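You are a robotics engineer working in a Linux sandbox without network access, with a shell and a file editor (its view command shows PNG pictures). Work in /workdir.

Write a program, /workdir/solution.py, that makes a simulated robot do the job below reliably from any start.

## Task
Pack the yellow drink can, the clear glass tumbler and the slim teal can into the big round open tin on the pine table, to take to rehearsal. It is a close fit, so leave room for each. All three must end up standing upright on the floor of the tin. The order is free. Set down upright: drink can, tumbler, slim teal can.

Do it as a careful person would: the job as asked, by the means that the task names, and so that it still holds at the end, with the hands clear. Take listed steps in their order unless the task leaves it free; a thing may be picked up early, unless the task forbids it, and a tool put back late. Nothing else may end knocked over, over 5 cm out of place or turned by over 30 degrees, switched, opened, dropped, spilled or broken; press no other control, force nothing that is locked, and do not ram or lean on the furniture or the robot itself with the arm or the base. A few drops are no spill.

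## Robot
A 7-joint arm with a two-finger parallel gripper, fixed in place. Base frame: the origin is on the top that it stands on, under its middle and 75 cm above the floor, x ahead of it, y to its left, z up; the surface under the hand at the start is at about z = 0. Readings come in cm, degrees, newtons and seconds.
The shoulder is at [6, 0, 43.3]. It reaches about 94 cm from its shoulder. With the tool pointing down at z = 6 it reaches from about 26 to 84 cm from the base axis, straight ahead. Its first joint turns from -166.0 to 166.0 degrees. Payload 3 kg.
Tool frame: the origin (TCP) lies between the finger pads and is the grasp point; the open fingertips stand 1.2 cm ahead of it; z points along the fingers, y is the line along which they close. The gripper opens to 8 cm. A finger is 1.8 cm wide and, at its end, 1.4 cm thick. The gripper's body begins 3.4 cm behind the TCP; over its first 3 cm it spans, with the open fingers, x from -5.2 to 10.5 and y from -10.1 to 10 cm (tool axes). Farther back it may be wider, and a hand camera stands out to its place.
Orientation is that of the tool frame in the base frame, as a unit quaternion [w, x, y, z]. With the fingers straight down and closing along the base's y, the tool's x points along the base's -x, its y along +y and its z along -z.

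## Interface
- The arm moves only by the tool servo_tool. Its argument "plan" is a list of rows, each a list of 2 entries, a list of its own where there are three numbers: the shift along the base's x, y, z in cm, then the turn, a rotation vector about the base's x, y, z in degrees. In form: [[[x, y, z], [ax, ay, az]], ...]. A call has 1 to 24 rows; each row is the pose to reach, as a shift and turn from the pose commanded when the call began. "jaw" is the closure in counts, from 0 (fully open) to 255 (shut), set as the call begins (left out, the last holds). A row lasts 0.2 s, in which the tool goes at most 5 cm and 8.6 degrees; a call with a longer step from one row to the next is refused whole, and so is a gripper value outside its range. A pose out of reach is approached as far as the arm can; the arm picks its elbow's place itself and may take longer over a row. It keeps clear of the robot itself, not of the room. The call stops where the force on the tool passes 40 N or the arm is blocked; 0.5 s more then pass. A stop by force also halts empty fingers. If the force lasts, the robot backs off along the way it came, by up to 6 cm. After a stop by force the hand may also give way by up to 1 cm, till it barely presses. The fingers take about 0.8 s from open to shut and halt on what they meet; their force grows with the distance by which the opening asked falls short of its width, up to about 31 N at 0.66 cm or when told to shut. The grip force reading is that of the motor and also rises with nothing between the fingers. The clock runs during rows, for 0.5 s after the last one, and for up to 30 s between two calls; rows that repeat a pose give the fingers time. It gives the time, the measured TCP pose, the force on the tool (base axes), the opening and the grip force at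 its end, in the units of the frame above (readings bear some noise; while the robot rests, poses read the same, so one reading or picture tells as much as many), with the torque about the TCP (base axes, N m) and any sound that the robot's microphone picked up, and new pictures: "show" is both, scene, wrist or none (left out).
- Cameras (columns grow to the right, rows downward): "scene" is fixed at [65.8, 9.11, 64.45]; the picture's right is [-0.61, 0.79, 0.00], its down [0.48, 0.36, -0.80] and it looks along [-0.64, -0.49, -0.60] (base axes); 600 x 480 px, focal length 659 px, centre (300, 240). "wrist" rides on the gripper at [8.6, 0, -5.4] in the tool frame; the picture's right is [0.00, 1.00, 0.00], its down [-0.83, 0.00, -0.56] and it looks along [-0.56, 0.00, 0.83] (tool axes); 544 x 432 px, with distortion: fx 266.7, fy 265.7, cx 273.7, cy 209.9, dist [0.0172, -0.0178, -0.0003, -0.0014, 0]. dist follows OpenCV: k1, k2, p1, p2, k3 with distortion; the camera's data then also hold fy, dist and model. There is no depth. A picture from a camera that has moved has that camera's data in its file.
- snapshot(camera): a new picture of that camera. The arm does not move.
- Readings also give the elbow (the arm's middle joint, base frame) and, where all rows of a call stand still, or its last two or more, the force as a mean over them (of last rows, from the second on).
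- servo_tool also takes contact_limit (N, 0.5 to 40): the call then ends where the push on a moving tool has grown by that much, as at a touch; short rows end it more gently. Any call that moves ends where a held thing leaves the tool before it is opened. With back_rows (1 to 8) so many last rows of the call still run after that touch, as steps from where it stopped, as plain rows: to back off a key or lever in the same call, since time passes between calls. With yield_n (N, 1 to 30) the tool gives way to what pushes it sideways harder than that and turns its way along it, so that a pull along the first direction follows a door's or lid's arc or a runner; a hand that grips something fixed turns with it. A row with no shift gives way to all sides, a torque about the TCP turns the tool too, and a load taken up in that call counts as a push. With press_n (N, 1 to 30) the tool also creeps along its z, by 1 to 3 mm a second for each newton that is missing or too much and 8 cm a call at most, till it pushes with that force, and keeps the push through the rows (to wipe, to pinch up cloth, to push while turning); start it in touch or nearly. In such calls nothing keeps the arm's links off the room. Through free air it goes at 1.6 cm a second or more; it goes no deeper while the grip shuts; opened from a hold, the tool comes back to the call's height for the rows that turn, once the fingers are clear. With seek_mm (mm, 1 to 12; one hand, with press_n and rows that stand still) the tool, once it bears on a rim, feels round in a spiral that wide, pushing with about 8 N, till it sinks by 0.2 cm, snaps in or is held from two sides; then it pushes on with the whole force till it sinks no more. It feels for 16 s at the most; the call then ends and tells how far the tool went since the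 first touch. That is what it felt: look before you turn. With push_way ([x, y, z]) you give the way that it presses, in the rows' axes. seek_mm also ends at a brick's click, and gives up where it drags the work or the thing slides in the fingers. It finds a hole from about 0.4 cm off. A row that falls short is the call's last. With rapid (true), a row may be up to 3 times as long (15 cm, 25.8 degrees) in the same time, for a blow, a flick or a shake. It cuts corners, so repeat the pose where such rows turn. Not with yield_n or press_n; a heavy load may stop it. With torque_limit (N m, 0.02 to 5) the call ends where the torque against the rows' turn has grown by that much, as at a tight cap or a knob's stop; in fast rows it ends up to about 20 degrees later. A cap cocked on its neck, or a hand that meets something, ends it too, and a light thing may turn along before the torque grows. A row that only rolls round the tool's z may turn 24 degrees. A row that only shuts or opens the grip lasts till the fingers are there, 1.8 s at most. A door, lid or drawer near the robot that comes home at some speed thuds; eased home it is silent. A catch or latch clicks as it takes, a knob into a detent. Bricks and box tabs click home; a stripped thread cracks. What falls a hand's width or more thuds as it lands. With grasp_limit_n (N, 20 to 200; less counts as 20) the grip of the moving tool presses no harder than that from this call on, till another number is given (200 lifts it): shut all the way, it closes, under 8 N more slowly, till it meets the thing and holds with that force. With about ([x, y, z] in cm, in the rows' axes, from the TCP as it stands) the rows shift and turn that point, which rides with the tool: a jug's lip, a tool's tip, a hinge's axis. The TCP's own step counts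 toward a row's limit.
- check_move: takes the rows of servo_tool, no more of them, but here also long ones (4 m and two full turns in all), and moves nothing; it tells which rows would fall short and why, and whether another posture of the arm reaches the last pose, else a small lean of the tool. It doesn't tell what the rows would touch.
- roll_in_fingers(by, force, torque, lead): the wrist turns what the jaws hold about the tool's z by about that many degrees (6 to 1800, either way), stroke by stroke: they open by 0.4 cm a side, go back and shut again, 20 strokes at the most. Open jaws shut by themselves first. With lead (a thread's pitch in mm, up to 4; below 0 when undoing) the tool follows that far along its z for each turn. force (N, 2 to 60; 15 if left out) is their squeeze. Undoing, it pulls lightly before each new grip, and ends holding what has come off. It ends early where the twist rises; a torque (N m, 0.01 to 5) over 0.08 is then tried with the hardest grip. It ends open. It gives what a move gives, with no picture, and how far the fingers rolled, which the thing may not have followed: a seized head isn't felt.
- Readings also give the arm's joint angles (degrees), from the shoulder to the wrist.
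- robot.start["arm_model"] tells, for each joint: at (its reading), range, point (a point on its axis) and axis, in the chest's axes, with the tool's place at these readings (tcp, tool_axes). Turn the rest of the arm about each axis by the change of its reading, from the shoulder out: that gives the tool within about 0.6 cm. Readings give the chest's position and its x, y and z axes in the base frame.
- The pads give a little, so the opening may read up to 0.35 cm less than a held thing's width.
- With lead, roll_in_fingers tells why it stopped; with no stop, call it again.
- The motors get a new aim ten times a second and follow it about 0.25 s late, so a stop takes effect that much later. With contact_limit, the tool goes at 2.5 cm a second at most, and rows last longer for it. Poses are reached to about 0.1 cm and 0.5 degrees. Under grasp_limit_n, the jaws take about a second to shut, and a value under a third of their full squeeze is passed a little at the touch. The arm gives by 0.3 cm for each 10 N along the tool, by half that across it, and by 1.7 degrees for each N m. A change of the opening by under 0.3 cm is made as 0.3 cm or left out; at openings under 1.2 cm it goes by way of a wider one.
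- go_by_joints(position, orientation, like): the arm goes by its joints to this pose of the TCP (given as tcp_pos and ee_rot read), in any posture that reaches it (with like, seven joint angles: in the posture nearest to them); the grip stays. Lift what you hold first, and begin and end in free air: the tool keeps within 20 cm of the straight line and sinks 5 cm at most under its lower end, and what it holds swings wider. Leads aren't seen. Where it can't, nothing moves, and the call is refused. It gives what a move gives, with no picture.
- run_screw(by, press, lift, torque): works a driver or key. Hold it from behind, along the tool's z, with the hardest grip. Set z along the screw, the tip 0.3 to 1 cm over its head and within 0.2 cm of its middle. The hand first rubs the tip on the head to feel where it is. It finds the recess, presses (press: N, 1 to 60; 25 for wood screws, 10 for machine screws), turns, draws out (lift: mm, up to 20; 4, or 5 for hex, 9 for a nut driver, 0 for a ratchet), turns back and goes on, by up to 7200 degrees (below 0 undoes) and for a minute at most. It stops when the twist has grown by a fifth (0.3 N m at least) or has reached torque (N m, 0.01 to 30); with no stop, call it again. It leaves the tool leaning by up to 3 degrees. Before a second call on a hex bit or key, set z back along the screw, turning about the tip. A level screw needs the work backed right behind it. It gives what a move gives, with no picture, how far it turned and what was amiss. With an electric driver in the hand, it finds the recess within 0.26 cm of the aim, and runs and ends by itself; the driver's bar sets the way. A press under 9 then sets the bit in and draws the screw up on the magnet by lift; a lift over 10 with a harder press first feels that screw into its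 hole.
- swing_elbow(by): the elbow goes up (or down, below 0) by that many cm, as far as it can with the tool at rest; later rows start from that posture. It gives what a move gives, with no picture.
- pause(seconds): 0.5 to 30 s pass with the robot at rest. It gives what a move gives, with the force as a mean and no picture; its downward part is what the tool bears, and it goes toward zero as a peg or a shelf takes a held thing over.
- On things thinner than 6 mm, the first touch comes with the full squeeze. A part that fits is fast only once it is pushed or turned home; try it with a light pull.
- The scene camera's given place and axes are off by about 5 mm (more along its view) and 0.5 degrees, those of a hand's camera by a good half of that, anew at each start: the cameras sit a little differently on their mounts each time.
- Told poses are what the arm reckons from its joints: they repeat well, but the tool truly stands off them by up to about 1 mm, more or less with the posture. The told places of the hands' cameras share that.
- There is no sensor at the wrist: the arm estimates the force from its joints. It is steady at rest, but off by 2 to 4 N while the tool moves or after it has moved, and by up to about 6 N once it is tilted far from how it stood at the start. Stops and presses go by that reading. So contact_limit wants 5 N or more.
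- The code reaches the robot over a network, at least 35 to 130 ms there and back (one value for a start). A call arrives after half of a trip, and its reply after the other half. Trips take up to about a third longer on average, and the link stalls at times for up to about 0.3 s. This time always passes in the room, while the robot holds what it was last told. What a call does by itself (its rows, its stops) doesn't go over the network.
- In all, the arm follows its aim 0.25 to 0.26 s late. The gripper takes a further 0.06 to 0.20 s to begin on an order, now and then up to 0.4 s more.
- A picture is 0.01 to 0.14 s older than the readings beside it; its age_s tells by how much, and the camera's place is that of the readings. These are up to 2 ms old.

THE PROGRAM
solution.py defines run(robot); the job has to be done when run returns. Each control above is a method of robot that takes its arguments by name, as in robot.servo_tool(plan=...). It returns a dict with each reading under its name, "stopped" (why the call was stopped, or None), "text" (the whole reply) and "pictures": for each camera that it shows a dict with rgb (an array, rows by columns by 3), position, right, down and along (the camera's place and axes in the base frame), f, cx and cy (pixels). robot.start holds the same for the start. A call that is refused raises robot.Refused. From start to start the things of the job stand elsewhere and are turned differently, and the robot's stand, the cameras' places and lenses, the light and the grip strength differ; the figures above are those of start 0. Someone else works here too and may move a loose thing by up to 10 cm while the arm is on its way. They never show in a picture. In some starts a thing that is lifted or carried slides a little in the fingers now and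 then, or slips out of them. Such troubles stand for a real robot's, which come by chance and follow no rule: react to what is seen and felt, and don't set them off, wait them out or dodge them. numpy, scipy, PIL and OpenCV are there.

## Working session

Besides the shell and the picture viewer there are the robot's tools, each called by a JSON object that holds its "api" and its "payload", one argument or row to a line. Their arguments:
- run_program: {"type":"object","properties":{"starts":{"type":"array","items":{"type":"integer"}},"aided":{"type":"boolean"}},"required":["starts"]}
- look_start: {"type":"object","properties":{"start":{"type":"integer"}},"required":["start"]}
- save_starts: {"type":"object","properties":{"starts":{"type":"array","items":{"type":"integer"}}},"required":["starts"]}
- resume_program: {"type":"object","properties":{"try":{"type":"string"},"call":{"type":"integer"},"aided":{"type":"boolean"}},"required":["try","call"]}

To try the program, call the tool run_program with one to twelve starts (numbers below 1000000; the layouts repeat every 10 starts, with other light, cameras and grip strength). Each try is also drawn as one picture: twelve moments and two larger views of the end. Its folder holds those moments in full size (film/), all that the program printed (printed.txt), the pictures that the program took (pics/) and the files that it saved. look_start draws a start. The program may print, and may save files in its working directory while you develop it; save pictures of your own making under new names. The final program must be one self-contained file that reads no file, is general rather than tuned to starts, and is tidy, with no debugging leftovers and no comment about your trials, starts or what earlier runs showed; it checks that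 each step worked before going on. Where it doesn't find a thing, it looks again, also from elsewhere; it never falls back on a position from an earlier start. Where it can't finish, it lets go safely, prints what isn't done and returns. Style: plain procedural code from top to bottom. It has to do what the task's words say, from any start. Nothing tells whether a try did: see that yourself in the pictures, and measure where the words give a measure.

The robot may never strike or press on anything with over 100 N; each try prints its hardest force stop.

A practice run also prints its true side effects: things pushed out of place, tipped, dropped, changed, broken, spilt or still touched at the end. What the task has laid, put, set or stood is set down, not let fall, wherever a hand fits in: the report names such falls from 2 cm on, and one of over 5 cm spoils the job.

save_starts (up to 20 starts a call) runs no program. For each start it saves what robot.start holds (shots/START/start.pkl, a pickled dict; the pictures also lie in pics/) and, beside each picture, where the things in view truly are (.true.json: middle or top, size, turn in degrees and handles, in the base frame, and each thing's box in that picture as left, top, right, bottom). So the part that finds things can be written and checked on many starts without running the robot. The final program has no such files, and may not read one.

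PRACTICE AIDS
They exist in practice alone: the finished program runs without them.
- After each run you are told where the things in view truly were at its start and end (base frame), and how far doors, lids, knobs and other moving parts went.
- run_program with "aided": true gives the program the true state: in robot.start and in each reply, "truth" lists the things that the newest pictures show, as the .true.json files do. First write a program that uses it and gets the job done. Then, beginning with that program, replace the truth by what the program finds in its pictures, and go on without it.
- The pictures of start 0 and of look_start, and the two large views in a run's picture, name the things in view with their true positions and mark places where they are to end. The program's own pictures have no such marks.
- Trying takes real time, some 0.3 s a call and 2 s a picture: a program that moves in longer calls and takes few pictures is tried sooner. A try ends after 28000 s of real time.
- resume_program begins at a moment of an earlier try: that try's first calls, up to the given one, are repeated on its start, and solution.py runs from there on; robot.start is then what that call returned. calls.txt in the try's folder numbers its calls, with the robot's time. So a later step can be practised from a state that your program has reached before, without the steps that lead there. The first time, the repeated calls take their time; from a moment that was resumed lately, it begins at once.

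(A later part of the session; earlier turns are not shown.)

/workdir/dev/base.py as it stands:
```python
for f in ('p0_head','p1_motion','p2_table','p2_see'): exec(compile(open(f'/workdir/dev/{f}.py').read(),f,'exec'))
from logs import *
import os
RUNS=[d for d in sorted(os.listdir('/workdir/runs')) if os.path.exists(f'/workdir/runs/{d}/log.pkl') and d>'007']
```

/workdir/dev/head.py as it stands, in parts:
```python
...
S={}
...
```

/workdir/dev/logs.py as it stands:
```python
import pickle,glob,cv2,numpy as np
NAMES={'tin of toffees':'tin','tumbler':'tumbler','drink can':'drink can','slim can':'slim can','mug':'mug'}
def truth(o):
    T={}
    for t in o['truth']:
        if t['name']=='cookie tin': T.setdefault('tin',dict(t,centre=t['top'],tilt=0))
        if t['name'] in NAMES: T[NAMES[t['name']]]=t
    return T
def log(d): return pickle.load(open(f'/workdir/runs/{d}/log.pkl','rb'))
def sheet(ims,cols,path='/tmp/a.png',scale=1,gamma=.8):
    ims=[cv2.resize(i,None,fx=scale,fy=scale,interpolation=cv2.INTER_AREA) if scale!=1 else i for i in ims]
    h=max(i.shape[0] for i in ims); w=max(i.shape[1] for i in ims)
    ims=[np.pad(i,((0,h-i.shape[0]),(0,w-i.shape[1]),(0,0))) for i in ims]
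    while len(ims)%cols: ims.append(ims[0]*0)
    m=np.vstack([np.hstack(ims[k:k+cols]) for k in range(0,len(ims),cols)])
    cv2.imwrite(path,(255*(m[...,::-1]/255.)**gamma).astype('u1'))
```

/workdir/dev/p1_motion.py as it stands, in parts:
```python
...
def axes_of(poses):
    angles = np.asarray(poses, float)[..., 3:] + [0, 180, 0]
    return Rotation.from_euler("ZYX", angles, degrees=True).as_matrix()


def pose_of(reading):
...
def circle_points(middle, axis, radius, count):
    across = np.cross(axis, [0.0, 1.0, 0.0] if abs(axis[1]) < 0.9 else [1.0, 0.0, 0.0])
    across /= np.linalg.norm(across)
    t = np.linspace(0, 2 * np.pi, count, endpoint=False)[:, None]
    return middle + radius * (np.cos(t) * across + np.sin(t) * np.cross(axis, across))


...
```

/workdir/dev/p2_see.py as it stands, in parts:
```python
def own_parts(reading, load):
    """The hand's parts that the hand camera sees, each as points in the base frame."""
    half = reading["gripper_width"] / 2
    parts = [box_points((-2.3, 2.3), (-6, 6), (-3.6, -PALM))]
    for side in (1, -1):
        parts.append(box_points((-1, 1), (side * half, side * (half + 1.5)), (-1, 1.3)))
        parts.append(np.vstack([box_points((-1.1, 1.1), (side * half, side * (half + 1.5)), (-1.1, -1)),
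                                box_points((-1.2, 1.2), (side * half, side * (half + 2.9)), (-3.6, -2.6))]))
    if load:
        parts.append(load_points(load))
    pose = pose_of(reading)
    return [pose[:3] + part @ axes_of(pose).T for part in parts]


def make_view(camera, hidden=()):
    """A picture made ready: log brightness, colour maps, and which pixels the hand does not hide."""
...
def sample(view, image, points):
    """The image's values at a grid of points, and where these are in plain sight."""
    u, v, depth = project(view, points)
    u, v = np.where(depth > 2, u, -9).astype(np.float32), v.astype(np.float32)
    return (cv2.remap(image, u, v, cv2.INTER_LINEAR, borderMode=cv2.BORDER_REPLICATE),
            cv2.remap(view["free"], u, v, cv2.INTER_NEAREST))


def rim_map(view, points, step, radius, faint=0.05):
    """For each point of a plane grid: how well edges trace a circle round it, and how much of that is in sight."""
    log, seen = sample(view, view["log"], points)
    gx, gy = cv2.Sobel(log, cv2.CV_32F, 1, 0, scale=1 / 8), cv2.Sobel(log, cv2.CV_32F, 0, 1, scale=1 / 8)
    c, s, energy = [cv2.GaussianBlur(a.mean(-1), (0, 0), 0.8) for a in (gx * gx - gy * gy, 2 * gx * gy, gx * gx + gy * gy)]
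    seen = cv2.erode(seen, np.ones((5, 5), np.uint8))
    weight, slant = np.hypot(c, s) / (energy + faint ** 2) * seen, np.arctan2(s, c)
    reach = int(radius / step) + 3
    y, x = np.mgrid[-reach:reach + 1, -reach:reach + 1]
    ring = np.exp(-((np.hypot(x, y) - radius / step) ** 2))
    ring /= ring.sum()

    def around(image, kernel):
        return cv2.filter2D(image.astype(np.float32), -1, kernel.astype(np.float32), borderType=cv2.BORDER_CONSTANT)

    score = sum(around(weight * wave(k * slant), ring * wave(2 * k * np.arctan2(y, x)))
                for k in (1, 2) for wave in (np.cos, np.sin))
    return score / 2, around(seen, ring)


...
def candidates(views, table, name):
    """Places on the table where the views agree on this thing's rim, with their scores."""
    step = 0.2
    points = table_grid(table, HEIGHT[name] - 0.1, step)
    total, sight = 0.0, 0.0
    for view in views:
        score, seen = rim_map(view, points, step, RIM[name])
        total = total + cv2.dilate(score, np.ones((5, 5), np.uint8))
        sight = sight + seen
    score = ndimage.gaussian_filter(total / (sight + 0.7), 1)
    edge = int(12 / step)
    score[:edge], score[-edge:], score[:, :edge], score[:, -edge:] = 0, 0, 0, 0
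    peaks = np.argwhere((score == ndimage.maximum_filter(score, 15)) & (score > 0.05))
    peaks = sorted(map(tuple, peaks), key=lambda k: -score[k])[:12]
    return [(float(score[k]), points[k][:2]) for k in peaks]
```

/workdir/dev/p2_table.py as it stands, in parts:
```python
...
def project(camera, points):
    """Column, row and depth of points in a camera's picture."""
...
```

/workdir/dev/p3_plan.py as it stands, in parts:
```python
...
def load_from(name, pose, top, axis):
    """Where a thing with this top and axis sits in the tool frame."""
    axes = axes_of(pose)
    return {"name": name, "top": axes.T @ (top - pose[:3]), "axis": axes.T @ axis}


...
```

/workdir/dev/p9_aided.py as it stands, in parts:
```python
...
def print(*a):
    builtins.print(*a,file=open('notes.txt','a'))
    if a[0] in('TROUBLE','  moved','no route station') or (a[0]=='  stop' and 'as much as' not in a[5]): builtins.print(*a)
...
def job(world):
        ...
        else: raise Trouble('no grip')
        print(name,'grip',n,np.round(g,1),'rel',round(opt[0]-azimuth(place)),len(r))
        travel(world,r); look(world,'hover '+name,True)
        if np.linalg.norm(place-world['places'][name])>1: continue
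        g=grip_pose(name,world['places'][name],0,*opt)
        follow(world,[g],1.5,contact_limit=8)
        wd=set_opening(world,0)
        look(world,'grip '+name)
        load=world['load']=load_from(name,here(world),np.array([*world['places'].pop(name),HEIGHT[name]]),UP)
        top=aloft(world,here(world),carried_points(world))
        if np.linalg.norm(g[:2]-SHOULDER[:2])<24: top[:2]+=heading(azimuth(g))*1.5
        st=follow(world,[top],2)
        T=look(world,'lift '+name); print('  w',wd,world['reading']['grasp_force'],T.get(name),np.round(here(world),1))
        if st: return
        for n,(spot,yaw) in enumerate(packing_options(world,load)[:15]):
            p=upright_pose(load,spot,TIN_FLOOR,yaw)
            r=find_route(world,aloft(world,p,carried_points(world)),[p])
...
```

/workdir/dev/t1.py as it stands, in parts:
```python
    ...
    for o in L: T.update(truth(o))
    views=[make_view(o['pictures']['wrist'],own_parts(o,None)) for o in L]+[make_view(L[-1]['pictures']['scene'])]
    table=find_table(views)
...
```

```bash
cd /workdir/dev; cat > p2_fit.py <<'EOF'
def fit_rim(view, name, place, z, search):
    """The middle of the rim near this place, with its score and the share of it in sight."""
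    step = max(0.05, 0.9 * np.linalg.norm(view["position"] - [*place, z]) / view["f"])
    reach = int((RIM[name] + search) / step) + 6
    y, x = np.mgrid[-reach:reach + 1, -reach:reach + 1] * step
    score, seen = rim_map(view, np.dstack([place[0] + x, place[1] + y, np.full(x.shape, z - 0.1)]), step, RIM[name], 0.09)
    peak = np.unravel_index(np.argmax(np.where(np.hypot(x, y) <= search, score, -1)), x.shape)
    weight = np.maximum(score - 0.9 * score[peak], 0) * (np.hypot(x - x[peak], y - y[peak]) < 3.5 * step) + 1e-12
    middle = place + np.array([np.sum(weight * x), np.sum(weight * y)]) / np.sum(weight)
    return middle, float(score[peak] / max(seen[peak], 0.3)), float(seen[peak])


def remounted(camera, mount):
    """The camera, shifted and turned in its own axes by the six numbers of the mount."""
    axes = np.column_stack([camera["right"], camera["down"], camera["along"]])
    right, down, along = (axes @ Rotation.from_rotvec(mount[3:], degrees=True).as_matrix()).T
    return {**camera, "position": camera["position"] + axes @ mount[:3], "right": right, "down": down, "along": along}


def calibrate(views, places):
    """How the hand camera truly sits, and where the things stand, such that all views agree."""
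    names = list(places)
    sightings = []
    for view in views:
        for k, name in enumerate(names):
            middle, score, seen = fit_rim(view, name, places[name], HEIGHT[name], 1.2)
            if seen > 0.7 and score > 0.2:
                sightings.append((view, k, np.array(project(view, [*middle, HEIGHT[name]])[:2])))

    def misfit(x):
        errors = [x[:3] / 0.25, x[3:6] / 0.3, (x[6:] - np.ravel(list(places.values()))) / 2]
        for view, k, pixel in sightings:
            point = [*x[6 + 2 * k:8 + 2 * k], HEIGHT[names[k]]]
            error = (np.array(project(remounted(view, x[:6]), point)[:2]) - pixel) / 0.7
            errors.append(error / (1 + error @ error / 4) ** 0.25)
        return np.concatenate(errors)

    x = least_squares(misfit, np.r_[np.zeros(6), np.ravel(list(places.values()))]).x
    return x[:6], dict(zip(names, x[6:].reshape(-1, 2)))


EOF
sed -i "s/'p2_see')/'p2_see','p2_fit')/" base.py
cat > t2.py <<'EOF'
exec(open('base.py').read())
import collections
E=collections.defaultdict(list)
for d in RUNS:
    LL=log(d)
    L=[o for t,o in LL if t.startswith('survey')]
    T={}
    for o in L: T.update(truth(o))
    views=[make_view(o['pictures']['wrist'],own_parts(o,None)) for o in L]
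    mount,P=calibrate(views,{n:np.array(T[n]['centre'][:2])+.2 for n in (TIN,GLASS,CAN,SLIM)})
    print(d[9:],mount.round(2),[round(float(np.linalg.norm(P[n]-T[n]['centre'][:2])),2) for n in P])
    for tag,o in LL:
        kind,_,name=tag.partition(' ')
        if kind not in('hover','over','after','low'): continue
        T=truth(o); load=None
        if kind in('over','low'):
            if name not in T or o['gripper_width']<.1: continue
            c=T[name]['centre']; load=load_from(name,pose_of(o),np.array([c[0],c[1],c[2]+HEIGHT[name]/2]),UP) if 'load_from' in globals() else {'name':name,'top':axes_of(pose_of(o)).T@(np.array([c[0],c[1],c[2]+HEIGHT[name]/2])-o['tcp_pos']),'axis':axes_of(pose_of(o)).T@UP}
        v=make_view(o['pictures']['wrist'],own_parts(o,load))
        for n in ([name] if kind=='hover' else [TIN]+list(ORDER[:ORDER.index(name)+(kind=='after')])):
            if n not in T: continue
            c=np.array(T[n]['centre'][:2]); z=HEIGHT[n]+(0 if n==TIN or kind=='hover' else .4)
            m0,s0,_=fit_rim(v,n,c+.3,z,1.5)
            m,s,seen=fit_rim(remounted(v,mount),n,c+.3,z,1.5)
            if seen>.25: E[kind,n].append((np.linalg.norm(m0-c),np.linalg.norm(m-c),s,seen))
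for k,a in sorted(E.items()):
    a=np.array(a); print(k,len(a),'raw %.2f/%.2f cal %.2f/%.2f'%(np.median(a[:,0]),a[:,0].max(),np.median(a[:,1]),a[:,1].max()),'score min %.2f med %.2f seen min %.2f'%(a[:,2].min(),np.median(a[:,2]),a[:,3].min()), 'bad',a[a[:,1]>.35][:,1:].round(2).tolist())
EOF
time python3 t2.py
```

```text
6 [ 0.01 -0.01 -0.61 -0.1   0.06 -0.03] [0.83, 0.07, 0.09, 0.28]
9 [-0.17 -0.1  -0.56 -0.04  0.04 -0.14] [0.09, 0.16, 0.2, 0.2]
0 [-0.19  0.29  0.03  0.04 -0.09  0.01] [0.19, 0.15, 0.17, 0.21]
1 [ 0.22  0.01  0.23  0.11  0.18 -0.06] [0.46, 0.23, 0.18, 0.28]
13 [ 0.28  0.13 -0.23 -0.05  0.08  0.02] [0.06, 0.04, 0.15, 0.02]
2 [ 0.06 -0.26 -0.27  0.2   0.    0.11] [0.1, 0.1, 0.18, 0.03]
20 [-0.2   0.06 -0.06  0.16 -0.26  0.12] [0.08, 0.05, 0.17, 0.21]
25 [-0.11 -0.11  0.03  0.21  0.11  0.18] [0.15, 0.2, 0.28, 0.37]
3 [ 0.13  0.1  -0.38  0.26 -0.25  0.08] [0.08, 0.34, 0.32, 0.26]
4 [ 0.17  0.02  0.06 -0.   -0.03  0.17] [0.3, 0.28, 0.2, 0.06]
5 [-0.39 -0.05  0.02  0.16 -0.22  0.14] [0.38, 0.13, 0.21, 0.47]
7 [ 0.23 -0.06 -0.34  0.    0.04 -0.03] [0.21, 0.03, 0.14, 0.23]
8 [ 0.25  0.04  0.22 -0.1   0.02  0.23] [0.4, 0.02, 0.17, 0.18]
('after', 'drink can') 22 raw 0.27/0.78 cal 0.18/0.60 score min 0.33 med 0.58 seen min 1.00 bad [[0.6, 0.49, 1.0], [0.39, 0.42, 1.0], [0.45, 0.33, 1.0]]
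('after', 'slim can') 10 raw 0.23/0.48 cal 0.18/0.87 score min 0.37 med 0.58 seen min 1.00 bad [[0.87, 0.37, 1.0]]
('after', 'tin') 35 raw 0.36/0.83 cal 0.16/0.79 score min 0.31 med 0.44 seen min 0.68 bad [[0.69, 0.31, 1.0], [0.79, 0.37, 1.0], [0.52, 0.35, 1.0], [0.41, 0.44, 1.0], [0.36, 0.35, 1.0], [0.38, 0.44, 0.81]]
('after', 'tumbler') 35 raw 0.30/0.58 cal 0.15/0.33 score min 0.41 med 0.60 seen min 0.63 bad []
('hover', 'drink can') 14 raw 0.34/0.65 cal 0.23/0.45 score min 0.58 med 0.63 seen min 0.82 bad [[0.45, 0.63, 1.0], [0.37, 0.63, 1.0]]
('hover', 'slim can') 12 raw 0.25/0.45 cal 0.23/0.51 score min 0.63 med 0.66 seen min 1.00 bad [[0.51, 0.69, 1.0]]
('hover', 'tumbler') 16 raw 0.29/0.58 cal 0.22/0.44 score min 0.41 med 0.67 seen min 0.41 bad [[0.43, 0.65, 0.56], [0.36, 0.48, 0.84], [0.44, 0.73, 0.83], [0.41, 0.63, 0.41]]
('low', 'drink can') 7 raw 0.33/0.58 cal 0.20/0.55 score min 0.59 med 0.71 seen min 0.69 bad [[0.55, 0.71, 1.0]]
('low', 'tin') 35 raw 0.36/1.78 cal 0.28/1.06 score min 0.18 med 0.41 seen min 0.26 bad [[0.62, 0.34, 0.41], [0.65, 0.33, 0.6], [0.45, 0.5, 0.41], [0.48, 0.26, 0.35], [0.6, 0.33, 0.43], [1.06, 0.18, 0.44], [0.55, 0.42, 0.27], [0.86, 0.24, 0.31], [0.58, 0.55, 0.41], [0.42, 0.63, 0.3], [0.43, 0.51, 0.28], [0.61, 0.37, 0.26], [0.73, 0.27, 0.4]]
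('low', 'tumbler') 15 raw 0.35/0.66 cal 0.18/0.39 score min 0.52 med 0.70 seen min 0.36 bad [[0.39, 0.64, 0.49]]
('over', 'drink can') 8 raw 0.28/0.52 cal 0.13/0.23 score min 0.51 med 0.63 seen min 0.34 bad []
('over', 'tin') 35 raw 0.40/1.04 cal 0.17/0.79 score min 0.41 med 0.55 seen min 0.47 bad [[0.77, 0.41, 0.73], [0.79, 0.56, 0.52], [0.76, 0.46, 0.59], [0.65, 0.5, 0.53], [0.43, 0.47, 0.79], [0.75, 0.41, 0.59], [0.72, 0.42, 0.49], [0.37, 0.76, 0.56], [0.42, 0.52, 0.65], [0.77, 0.45, 0.47]]
('over', 'tumbler') 16 raw 0.31/0.56 cal 0.13/0.32 score min 0.53 med 0.65 seen min 0.29 bad []
real	0m14.950s
user	0m14.935s
sys	0m0.288s
```

```bash
cd /workdir/dev; cat > t3.py <<'EOF'
exec(open('base.py').read())
ims=[]
for d,tags in (('007_start6',['survey1','survey3','over tumbler','after tumbler']),('008_start8',['survey0','survey1','over drink can','after drink can']),('008_start5',['survey0','survey1','over tumbler','over slim can'])):
    LL=dict(log(d))
    for tag in tags:
        o=LL[tag]; v=make_view(o['pictures']['wrist']); c=np.array(truth(o)['tin']['centre'][:2])
        y,x=np.mgrid[-200:200,-200:200]*.056
        im,_=sample(v,v['rgb'],np.dstack([c[0]+x,c[1]+y,x*0+7.5]))
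        m,s,seen=fit_rim(v,TIN,c,7.6,1.5)
        for p in circle_points(np.r_[m,0],UP,9.0,24): cv2.circle(im,(int(200+(p[0]-c[0])/.056),int(200+(p[1]-c[1])/.056)),1,(255,0,0),-1)
        cv2.putText(im,'%.2f'%np.linalg.norm(m-c),(5,20),0,.6,(0,255,0),1)
        ims.append(im)
sheet(ims,4,gamma=.7)
EOF
python3 t3.py
```

```text
(no output)
```

View /tmp/a.png

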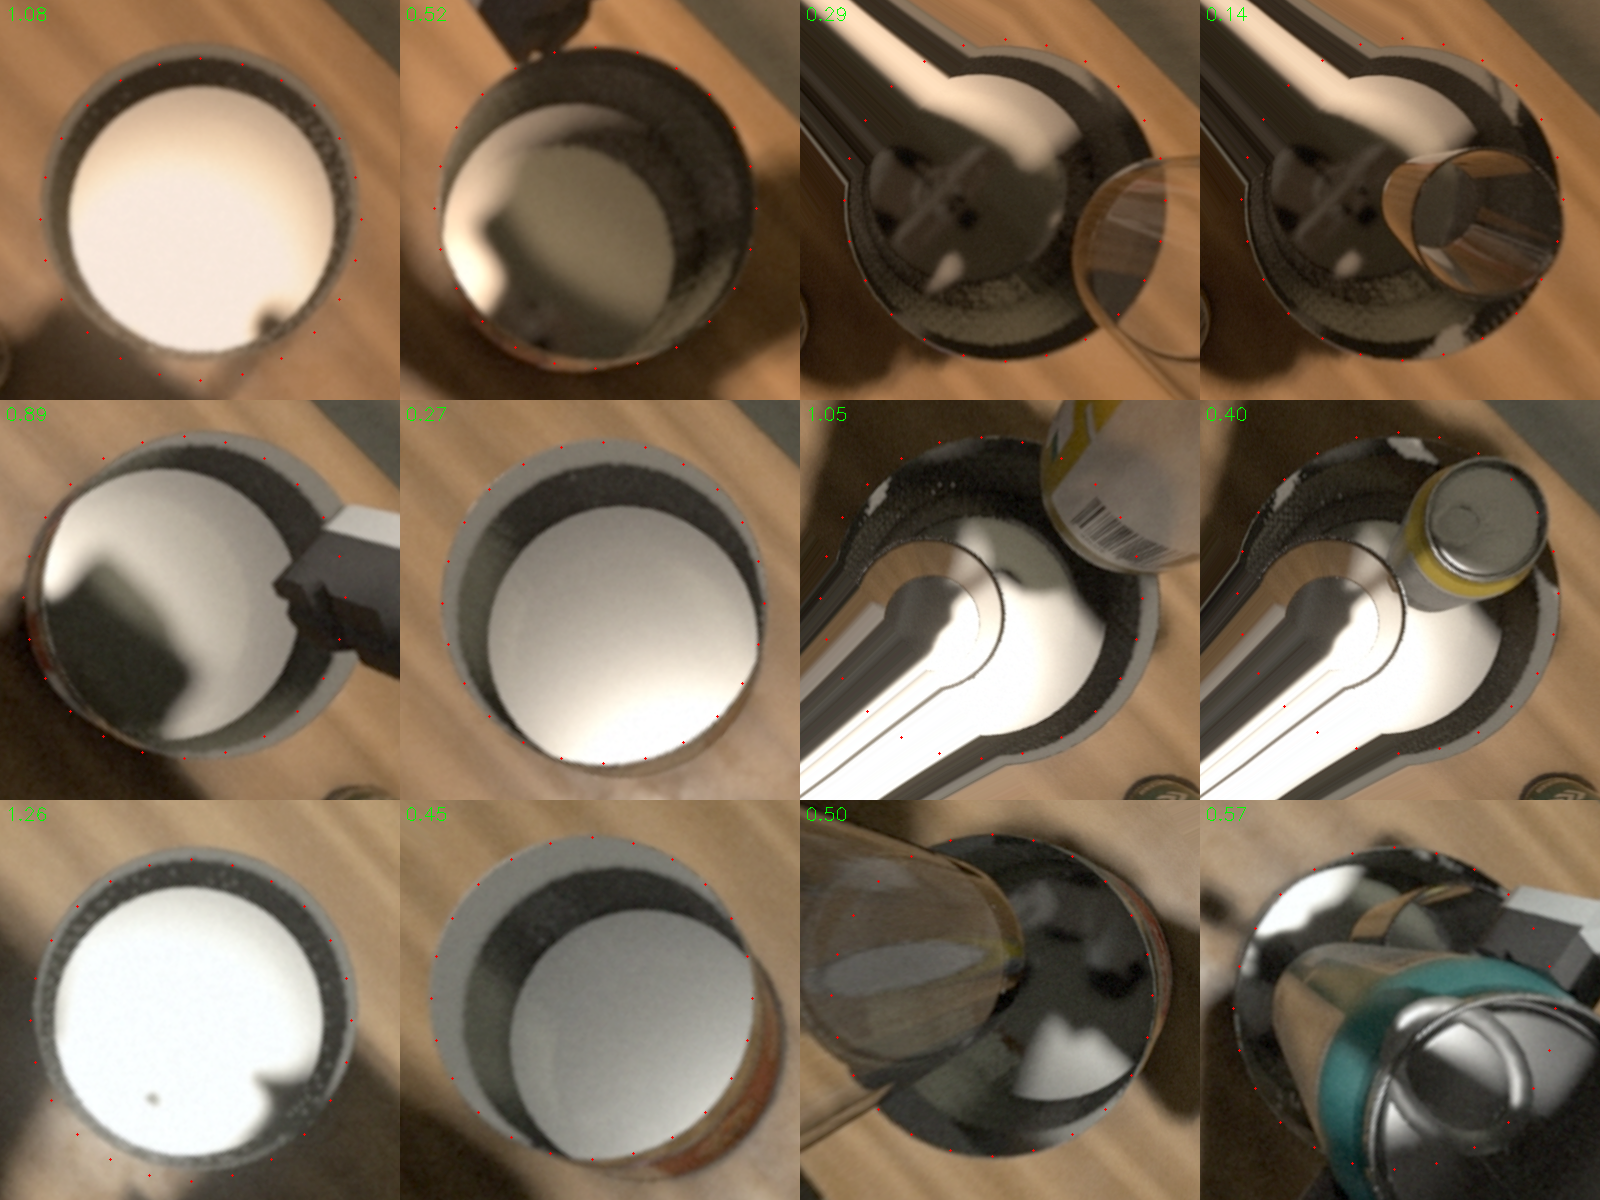

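```bash
cd /workdir/dev; python3 - <<'EOF'
s=open('p2_see.py').read()
s=s.replace("def rim_map(view, points, step, radius, faint=0.05):","def rim_map(view, points, step, name, faint):")
s=s.replace("reach = int(radius / step) + 3","reach = int(RIM[name] / step) + 3")
s=s.replace("ring = np.exp(-((np.hypot(x, y) - radius / step) ** 2))","ring, bearing = np.exp(-((np.hypot(x, y) - RIM[name] / step) ** 2)), np.arctan2(y, x)")
s=s.replace("""    score = sum(around(weight * wave(k * slant), ring * wave(2 * k * np.arctan2(y, x)))
                for k in (1, 2) for wave in (np.cos, np.sin))
    return score / 2, around(seen, ring)""","""    score = sum(around(weight * wave(k * slant), ring * wave(2 * k * bearing))
                for k in (1, 2) for wave in (np.cos, np.sin)) / 2
    if name == TIN:
        # The tin's inside mirrors false rims; the true one parts grey metal from warm wood.
        wx, wy = gx[..., 0] - gx[..., 2], gy[..., 0] - gy[..., 2]
        scale = seen / np.sqrt(wx * wx + wy * wy + (1.5 * faint) ** 2)
        score = 0.3 * score + around(wx * scale, ring * np.cos(bearing)) + around(wy * scale, ring * np.sin(bearing))
    return score, around(seen, ring)""")
s=s.replace("rim_map(view, points, step, RIM[name])","rim_map(view, points, step, name, 0.05)")
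open('p2_see.py','w').write(s)
s=open('p2_fit.py').read()
s=s.replace("step, RIM[name], 0.09)","step, name, 0.09)")
open('p2_fit.py','w').write(s)
EOF
cat > t4.py <<'EOF'
exec(open('base.py').read())
import collections,sys
exec(sys.argv[1] if len(sys.argv)>1 else '')
def load_from(name, pose, top, axis):
    axes = axes_of(pose)
    return {"name": name, "top": axes.T @ (top - pose[:3]), "axis": axes.T @ axis}
E=collections.defaultdict(list)
for d in RUNS:
    LL=log(d); S=[]
    L=[o for t,o in LL if t.startswith('survey')]
    T={}
    for o in L: T.update(truth(o))
    views=[make_view(o['pictures']['wrist'],own_parts(o,None)) for o in L]
    mount,P=calibrate(views,{n:np.array(T[n]['centre'][:2])+.2 for n in (TIN,GLASS,CAN,SLIM)})
    for tag,o in LL:
        kind,_,name=tag.partition(' '); kind=kind.rstrip('0123')
        if kind not in('hover','over','after','low','survey'): continue
        T=truth(o); load=None
        if kind in('over','low'):
            if name not in T or o['gripper_width']<.1: continue
            c=T[name]['centre']; load=load_from(name,pose_of(o),np.array([c[0],c[1],c[2]+HEIGHT[name]/2]),UP)
        v=make_view(o['pictures']['wrist'],own_parts(o,load))
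        for n in ([TIN,*ORDER] if kind=='survey' else [name] if kind=='hover' else [TIN]+list(ORDER[:ORDER.index(name)+(kind=='after')])):
            if n not in T: continue
            c=np.array(T[n]['centre'][:2]); z=HEIGHT[n]+(0 if n==TIN or kind in('hover','survey') else .4)
            m,s,seen=fit_rim(v,n,c+.3,z,1.5)
            if seen>(.7 if kind=='survey' else .4): S.append((kind,n,v,c,z,np.array(project(v,[*m,z])[:2]),s,seen,m))
    def hit(v,px,z,c):
        return least_squares(lambda p:np.array(project(v,[*p,z])[:2])-px,c).x
    f=lambda x:np.concatenate([x[:3]/.25,x[3:]/.3]+[(np.array(project(remounted(v,x),[*c,z])[:2])-px)*np.linalg.norm(v['position']-[*c,z])/266/.1 for k,n,v,c,z,px,*_ in S])
    om=least_squares(f,np.zeros(6),loss='soft_l1').x
    print(d[9:],mount.round(2),om.round(2),[round(float(np.linalg.norm(P[n]-truth(L[0]).get(n,{'centre':[*P[n]]})['centre'][:2])),2) for n in P])
    for k,n,v,c,z,px,s,seen,m in S:
        e=hit(remounted(v,om),px,z,c)-c; a=c-v['position'][:2]; a/=np.linalg.norm(a)
        E[k,n].append((np.linalg.norm(m-c),np.linalg.norm(hit(remounted(v,mount),px,z,c)-c),np.linalg.norm(e),s,seen,e@a))
for k,a in sorted(E.items()):
    a=np.array(a); print(k,len(a),'raw %.2f/%.2f cal %.2f/%.2f oracle %.2f/%.2f'%tuple(f(a[:,i]) for i in range(3) for f in (np.median,np.max)),'bias %.2f score min %.2f med %.2f'%(np.median(a[:,5]),a[:,3].min(),np.median(a[:,3])), a[a[:,2]>.35][:,2:5].round(2).tolist())
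EOF
time python3 t4.py
```

```text
6 [-0.05  0.02 -0.6  -0.07  0.05 -0.01] [-0.06 -0.18 -0.78 -0.34  0.08  0.12] [0.05, 0.1, 0.13, 0.28]
9 [-0.16 -0.1  -0.55 -0.05  0.04 -0.14] [-0.19 -0.28 -0.62 -0.25  0.01 -0.43] [0.08, 0.16, 0.2, 0.2]
0 [-0.18  0.29  0.02  0.03 -0.1   0.  ] [-0.12  0.07  0.07 -0.33 -0.27 -0.18] [0.24, 0.15, 0.17, 0.2]
1 [0.15 0.01 0.4  0.17 0.14 0.2 ] [ 0.26  0.07  0.54  0.28  0.01 -0.09] [0.25, 0.14, 0.18, 0.28]
13 [ 0.29  0.12 -0.24 -0.06  0.06  0.04] [ 0.17  0.08 -0.27 -0.13  0.26 -0.03] [0.01, 0.04, 0.16, 0.03]
2 [ 0.05 -0.25 -0.28  0.21  0.01  0.08] [-0.03 -0.39 -0.18 -0.1   0.11  0.15] [0.09, 0.1, 0.19, 0.04]
20 [-0.2   0.07 -0.05  0.16 -0.26  0.15] [-0.12 -0.1  -0.08 -0.03 -0.43 -0.03] [0.12, 0.05, 0.18, 0.22]
25 [ 0.07 -0.08  0.17  0.12  0.01 -0.33] [ 0.11 -0.02  0.12  0.11 -0.09 -0.22] [0.1, 0.14, 0.28, 0.33]
3 [ 0.13  0.1  -0.39  0.29 -0.24  0.07] [ 0.05 -0.14 -0.51  0.14 -0.15 -0.13] [0.09, 0.33, 0.31, 0.26]
4 [ 0.27  0.05  0.17 -0.05 -0.1   0.05] [-0.08  0.04  0.21 -0.18  0.28  0.13] [0.16, 0.28, 0.18, 0.06]
5 [-0.29 -0.02  0.02  0.11 -0.24 -0.23] [-0.23 -0.18 -0.05 -0.22 -0.41 -0.15] [0.12, 0.2, 0.34, 0.34]
7 [ 0.23 -0.06 -0.32  0.01  0.04 -0.03] [ 0.01 -0.12 -0.42 -0.07  0.24  0.1 ] [0.21, 0.02, 0.15, 0.24]
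8 [ 0.21  0.04  0.22 -0.1   0.17  0.02] [-0.02 -0.18  0.18 -0.45  0.51 -0.12] [0.19, 0.03, 0.09, 0.2]
('after', 'drink can') 22 raw 0.27/0.78 cal 0.15/0.42 oracle 0.09/0.43 bias 0.02 score min 0.33 med 0.58 [[0.43, 0.33, 1.0]]
('after', 'slim can') 10 raw 0.23/0.48 cal 0.14/0.23 oracle 0.09/0.17 bias -0.01 score min 0.37 med 0.57 []
('after', 'tin') 35 raw 0.31/0.62 cal 0.15/0.48 oracle 0.12/0.36 bias 0.00 score min 0.29 med 0.47 [[0.36, 0.38, 0.71]]
('after', 'tumbler') 35 raw 0.30/0.58 cal 0.13/0.36 oracle 0.09/0.23 bias -0.02 score min 0.39 med 0.58 []
('hover', 'drink can') 14 raw 0.34/0.65 cal 0.24/0.45 oracle 0.20/0.43 bias 0.00 score min 0.39 med 0.62 [[0.43, 0.39, 1.0], [0.37, 0.54, 1.0]]
('hover', 'slim can') 12 raw 0.25/0.45 cal 0.19/0.40 oracle 0.11/0.27 bias 0.04 score min 0.60 med 0.62 []
('hover', 'tumbler') 16 raw 0.29/0.58 cal 0.21/0.49 oracle 0.15/0.35 bias 0.03 score min 0.39 med 0.65 []
('low', 'drink can') 7 raw 0.33/0.58 cal 0.26/0.45 oracle 0.16/0.30 bias 0.06 score min 0.41 med 0.73 []
('low', 'tin') 20 raw 0.35/1.14 cal 0.35/0.96 oracle 0.31/1.05 bias -0.05 score min 0.20 med 0.39 [[0.69, 0.39, 0.41], [0.41, 0.43, 0.57], [0.47, 0.35, 0.45], [0.85, 0.3, 0.6], [1.05, 0.2, 0.44], [0.38, 0.53, 0.42], [0.41, 0.44, 0.53], [0.45, 0.21, 0.45]]
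('low', 'tumbler') 14 raw 0.32/0.66 cal 0.23/0.55 oracle 0.13/0.31 bias 0.08 score min 0.47 med 0.67 []
('over', 'drink can') 7 raw 0.28/0.52 cal 0.14/0.20 oracle 0.05/0.11 bias 0.02 score min 0.55 med 0.61 []
('over', 'tin') 35 raw 0.32/0.57 cal 0.19/0.58 oracle 0.15/0.39 bias -0.04 score min 0.39 med 0.57 [[0.39, 0.55, 0.56]]
('over', 'tumbler') 15 raw 0.31/0.56 cal 0.14/0.26 oracle 0.08/0.23 bias -0.00 score min 0.48 med 0.62 []
('survey', 'drink can') 24 raw 0.38/0.97 cal 0.18/0.44 oracle 0.12/0.35 bias 0.00 score min 0.41 med 0.61 [[0.35, 0.54, 1.0]]
('survey', 'slim can') 27 raw 0.35/0.74 cal 0.23/0.48 oracle 0.17/0.56 bias -0.06 score min 0.32 med 0.46 [[0.37, 0.47, 1.0], [0.39, 0.41, 1.0], [0.39, 0.36, 1.0], [0.56, 0.37, 1.0], [0.36, 0.36, 1.0]]
('survey', 'tin') 35 raw 0.39/0.62 cal 0.12/0.42 oracle 0.12/0.48 bias -0.00 score min 0.42 med 0.62 [[0.37, 0.78, 0.72], [0.37, 0.44, 0.81], [0.48, 0.42, 0.92], [0.37, 0.53, 0.8]]
('survey', 'tumbler') 28 raw 0.38/0.82 cal 0.10/0.33 oracle 0.08/0.26 bias 0.02 score min 0.41 med 0.60 []
real	0m13.191s
user	0m13.102s
sys	0m0.308s
```

```bash
cd /workdir/dev && ls -la && cat p0_head.py p1_motion.py
```

```text
total 100
drwxr-xr-x 2 agent agent 4096 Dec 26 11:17 .
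drwxr-xr-x 7 agent agent 4096 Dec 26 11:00 ..
-rw-r--r-- 1 agent agent  266 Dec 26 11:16 base.py
-rw-r--r-- 1 agent agent 1449 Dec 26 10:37 head.py
-rw-r--r-- 1 agent agent  912 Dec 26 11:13 logs.py
-rw-r--r-- 1 agent agent 1075 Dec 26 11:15 p0_head.py
-rw-r--r-- 1 agent agent 8792 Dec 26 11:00 p1_motion.py
-rw-r--r-- 1 agent agent 2268 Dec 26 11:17 p2_fit.py
-rw-r--r-- 1 agent agent 5596 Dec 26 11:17 p2_see.py
-rw-r--r-- 1 agent agent 3362 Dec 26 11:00 p2_table.py
-rw-r--r-- 1 agent agent 5604 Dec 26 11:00 p3_plan.py
-rw-r--r-- 1 agent agent 4414 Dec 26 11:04 p9_aided.py
-rw-r--r-- 1 agent agent  834 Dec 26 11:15 t1.py
-rw-r--r-- 1 agent agent 1784 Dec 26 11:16 t2.py
-rw-r--r-- 1 agent agent  812 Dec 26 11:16 t3.py
-rw-r--r-- 1 agent agent 2496 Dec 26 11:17 t4.py
-rw-r--r-- 1 agent agent 2371 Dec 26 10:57 table.py
-rw-r--r-- 1 agent agent 1346 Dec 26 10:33 util.py
-rw-r--r-- 1 agent agent 4528 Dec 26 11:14 vis1.py
"""Pack the tumbler, the drink can and the slim can upright into the round tin.

Lengths are in cm and angles in degrees, in the base frame. A pose is
[x, y, z, yaw, lean, roll]: with all three angles at zero the fingers point down
and close along y; a positive lean tips the fingers towards the hand camera.
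"""
import cv2
import numpy as np
from scipy import ndimage
from scipy.optimize import least_squares
from scipy.spatial.transform import Rotation

SHOULDER = np.array([6.0, 0.0, 43.3])
PLINTH = (np.array([-19.5, -13.0, 0.0]), np.array([15.5, 22.0, 10.0]))
WRIST_RANGE = (23.0, 70.8)
YAW_RANGE = (-100, 190)
PALM = 3.4
UP = np.array([0.0, 0.0, 1.0])

TIN, GLASS, CAN, SLIM, MUG = "tin", "tumbler", "drink can", "slim can", "mug"
ORDER = (GLASS, CAN, SLIM)
RADIUS = {TIN: 9.1, GLASS: 3.95, CAN: 3.3, SLIM: 2.65, MUG: 3.95}
HEIGHT = {TIN: 7.6, GLASS: 9.2, CAN: 11.5, SLIM: 13.4, MUG: 9.5}
RIM = {TIN: 9.0, GLASS: 3.87, CAN: 2.75, SLIM: 2.17, MUG: 3.8}
TIN_INSIDE = 8.75
TIN_FLOOR = 0.4
GLASS_TAPER = 3.5


class Trouble(Exception):
    """A step did not work out."""


# ---------------------------------------------------------------- geometry

def heading(angle):
    return np.array([np.cos(np.radians(angle)), np.sin(np.radians(angle))])


def azimuth(point):
    return np.degrees(np.arctan2(point[1] - SHOULDER[1], point[0] - SHOULDER[0]))


def axes_of(poses):
    angles = np.asarray(poses, float)[..., 3:] + [0, 180, 0]
    return Rotation.from_euler("ZYX", angles, degrees=True).as_matrix()


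def pose_of(reading):
    qw, qx, qy, qz = reading["ee_rot"]
    turn = Rotation.from_quat([qx, qy, qz, qw]) * Rotation.from_euler("y", 180, degrees=True)
    yaw, lean, roll = turn.as_euler("ZYX", degrees=True)
    wound = azimuth(reading["tcp_pos"]) - reading["joint angles"][6]
    yaw += 360 * round((wound - yaw) / 360)
    return np.array([*reading["tcp_pos"], yaw, lean, -roll])


def raised(pose, by):
    return pose + np.array([0, 0, by, 0, 0, 0])


def box_points(xs, ys, zs, step=0.8):
    lines = [np.linspace(a, b, int(np.ceil(abs(b - a) / step)) + 1) for a, b in (xs, ys, zs)]
    grid = np.stack(np.meshgrid(*lines, indexing="ij"), -1)
    skin = np.ones(grid.shape[:3], bool)
    skin[1:-1, 1:-1, 1:-1] = False
    return grid[skin]


def circle_points(middle, axis, radius, count):
    across = np.cross(axis, [0.0, 1.0, 0.0] if abs(axis[1]) < 0.9 else [1.0, 0.0, 0.0])
    across /= np.linalg.norm(across)
    t = np.linspace(0, 2 * np.pi, count, endpoint=False)[:, None]
    return middle + radius * (np.cos(t) * across + np.sin(t) * np.cross(axis, across))


def hand_points(opening):
    """Points on the fingers, the hand, its cameras and the wrist, in the tool frame."""
    parts = [box_points((-2.3, 2.3), (-10.1, 10.1), (-4.2, -PALM)),
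             box_points((-3.2, 3.2), (-10.3, 10.3), (-12.6, -7.0), 2.5),
             box_points((-5.2, -2.3), (-1.8, 1.8), (-8.0, -3.9), 1.4),
             box_points((6.7, 10.5), (-1.8, 1.8), (-7.6, -PALM), 1.3)]
    parts += [circle_points(-UP * back, UP, 6.0, 12) for back in (16, 21, 26, 30)]
    for side in (1, -1):
        inner = side * opening / 2
        parts.append(box_points((-0.9, 0.9), (inner, inner + side * 1.4), (-0.8, 1.2), 0.7))
        parts.append(box_points((-1.0, 1.0), (inner + side * 0.6, inner + side * 2.4), (-PALM, -1.8), 1.0))
    return np.vstack(parts)


def load_points(load):
    """Points on a held thing, in the tool frame."""
    name = load["name"]
    return np.vstack([circle_points(load["top"] - load["axis"] * depth, load["axis"], RADIUS[name], 16)
                      for depth in np.linspace(0, HEIGHT[name], 5)])


def wrist_distance(poses):
    """How far the middle of the wrist is from the shoulder."""
    way = axes_of(poses)[..., 2]
    flange = np.asarray(poses)[..., :3] - 20.7 * way - SHOULDER
    along = np.sum(flange * way, -1)
    aside = np.linalg.norm(flange - along[..., None] * way, axis=-1)
    return np.hypot(along, aside - 8.8)


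def in_range(poses, slack=0.0):
    distance = wrist_distance(poses)
    return (distance > WRIST_RANGE[0] - slack) & (distance < WRIST_RANGE[1] + slack / 2)


def into_range(pose):
    """The pose, shifted as little as needed towards or away from the base to be in reach."""
    shifts = np.array(sorted(np.arange(-30, 30.1, 0.5), key=abs))
    shifts = shifts[shifts > 14 - np.linalg.norm(pose[:2] - SHOULDER[:2])]
    options = np.tile(pose, (len(shifts), 1))
    options[:, :2] += shifts[:, None] * heading(azimuth(pose))
    return options[np.argmax(in_range(options))]


def height_of(world, name):
    return HEIGHT[name] + (TIN_FLOOR if name in world["packed"] else 0.0)


def clearance(world, poses, points, but=(), plinth=True):
    """For each pose, the gap between these tool points and everything around them."""
    poses = np.atleast_2d(poses)
    p = poses[:, None, :3] + np.einsum("nij,mj->nmi", axes_of(poses), points)
    table = world["table"]
    gap = table["wall"] - 1.0 - (p[..., :2] - SHOULDER[:2]) @ table["out"]
    gap = np.minimum(gap, np.linalg.norm(p[..., :2] - SHOULDER[:2], axis=-1) - 8.5)
    if plinth:
        outside = np.maximum(np.maximum(PLINTH[0] - p, p - PLINTH[1]), 0)
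        gap = np.minimum(gap, np.linalg.norm(outside, axis=-1))
    for name, place in world["places"].items():
        if name in but:
            continue
        aside = np.linalg.norm(p[..., :2] - place, axis=-1) - RADIUS[name]
        if name == TIN:
            aside = np.maximum(aside, TIN_INSIDE - RADIUS[TIN] - aside)
        above = p[..., 2] - height_of(world, name)
        gap = np.minimum(gap, np.hypot(np.maximum(aside, 0), np.maximum(above, 0)))
    return gap.min(1)


# ---------------------------------------------------------------- moving

def here(world):
    return pose_of(world["reading"])


def spread(path, step, turn):
    """Poses along the path, at most this step and turn apart, easing in and out."""
    path = np.array(path)
    legs = np.diff(path, axis=0)
    size = np.maximum(np.linalg.norm(legs[:, :3], axis=1) / step, np.abs(legs[:, 3:]).sum(1) / turn)
    ends = np.r_[0, np.cumsum(size + 1e-6)]
    count = int(np.ceil(ends[-1])) + 2
    pace = np.minimum(np.minimum(np.arange(count), np.arange(count)[::-1]) + 1, 3.0)
    while pace.sum() < 3 * ends[-1]:
        pace = np.insert(pace, len(pace) // 2, pace.max() if len(pace) > 4 else pace.max() + 1)
    marks = np.cumsum(pace) / pace.sum() * ends[-1]
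    return np.column_stack([np.interp(marks, ends, column) for column in path.T])


def rows_for(start, poses):
    """Plan rows from the start pose; the turn runs on past half a circle."""
    turns = Rotation.from_matrix(axes_of(poses) @ axes_of(start).T).as_rotvec(degrees=True)
    rows, last = [], np.zeros(3)
    for pose, turn in zip(poses, turns):
        other = turn * (1 - 360 / max(np.linalg.norm(turn), 1e-9))
        last = min(turn, other, key=lambda t: np.linalg.norm(t - last))
        rows.append([(pose[:3] - start[:3]).tolist(), last.tolist()])
    return rows


def follow(world, path, step=3.5, **options):
    """Run through the poses of the path. Returns why the arm stopped, or None."""
    poses = spread([here(world), *path], step, 7.5)
    for part in np.array_split(poses, int(np.ceil(len(poses) / 22))):
        world["reading"] = world["robot"].servo_tool(plan=rows_for(here(world), part), **options)
        note(world)
        if world["reading"]["stopped"]:
            return world["reading"]["stopped"]
    return None


def set_opening(world, opening):
    jaw = int(round(255 * (1 - np.clip(opening / 8.0, 0, 1))))
    world["reading"] = world["robot"].servo_tool(plan=[[[0, 0, 0], [0, 0, 0]]], jaw=jaw)
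    note(world)
    return world["reading"]["gripper_width"]


def arm_can_follow(world, path):
    start = here(world)
    corners = [start, *path]
    poses = []
    for a, b in zip(corners, corners[1:]):
        count = 1 + int(np.abs(b - a)[3:].sum() // 50)
        poses += [a + (b - a) * (k + 1) / count for k in range(count)]
    return "fall short" not in world["robot"].check_move(plan=rows_for(start, np.array(poses)))["text"]


def carried_points(world):
    points = hand_points(world["reading"]["gripper_width"])
    return np.vstack([points, load_points(world["load"])]) if world["load"] else points


def aloft(world, pose, points):
    """The pose, raised till all these tool points pass over everything on the table."""
    tallest = max([PLINTH[1][2]] + [height_of(world, name) for name in world["places"]])
    lowest = pose[2] + (points @ axes_of(pose)[2]).min()
    return into_range(raised(pose, max(0.0, tallest + 2.5 - lowest)))


def find_route(world, goal, then=()):
    """A way to the goal that is clear of the room and that the arm can follow, also further on."""
    start, points, table = here(world), carried_points(world), world["table"]
    first, last = aloft(world, start, points), aloft(world, goal, points)
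    routes = [[first, last, goal]]
    for distance, back in ((48, 26), (40, 32), (58, 26)):
        spot = SHOULDER[:2] + table["along"] * distance + table["out"] * (table["wall"] - back)
        z = max(first[2], last[2])
        routes.append([first, np.r_[spot, z, (first[3:] + last[3:]) / 2], last, goal])
        routes.append([first, np.r_[spot, z, first[3:]], np.r_[spot, z, last[3:]], last, goal])
    needed = min(1.5, clearance(world, [start, goal], points).min() - 0.2)
    for route in routes:
        poses = spread([start, first, *route[1:]], 2.5, 10)
        reached = in_range(poses, 1.5)
        if (reached[np.argmax(reached):].all() and clearance(world, poses, points).min() >= needed
                and arm_can_follow(world, [*route, *then])):
            return route
    return None


def travel(world, route):
    stopped = follow(world, route, 2.5 if world["load"] else 4.0)
    if stopped:
        raise Trouble(stopped)
```

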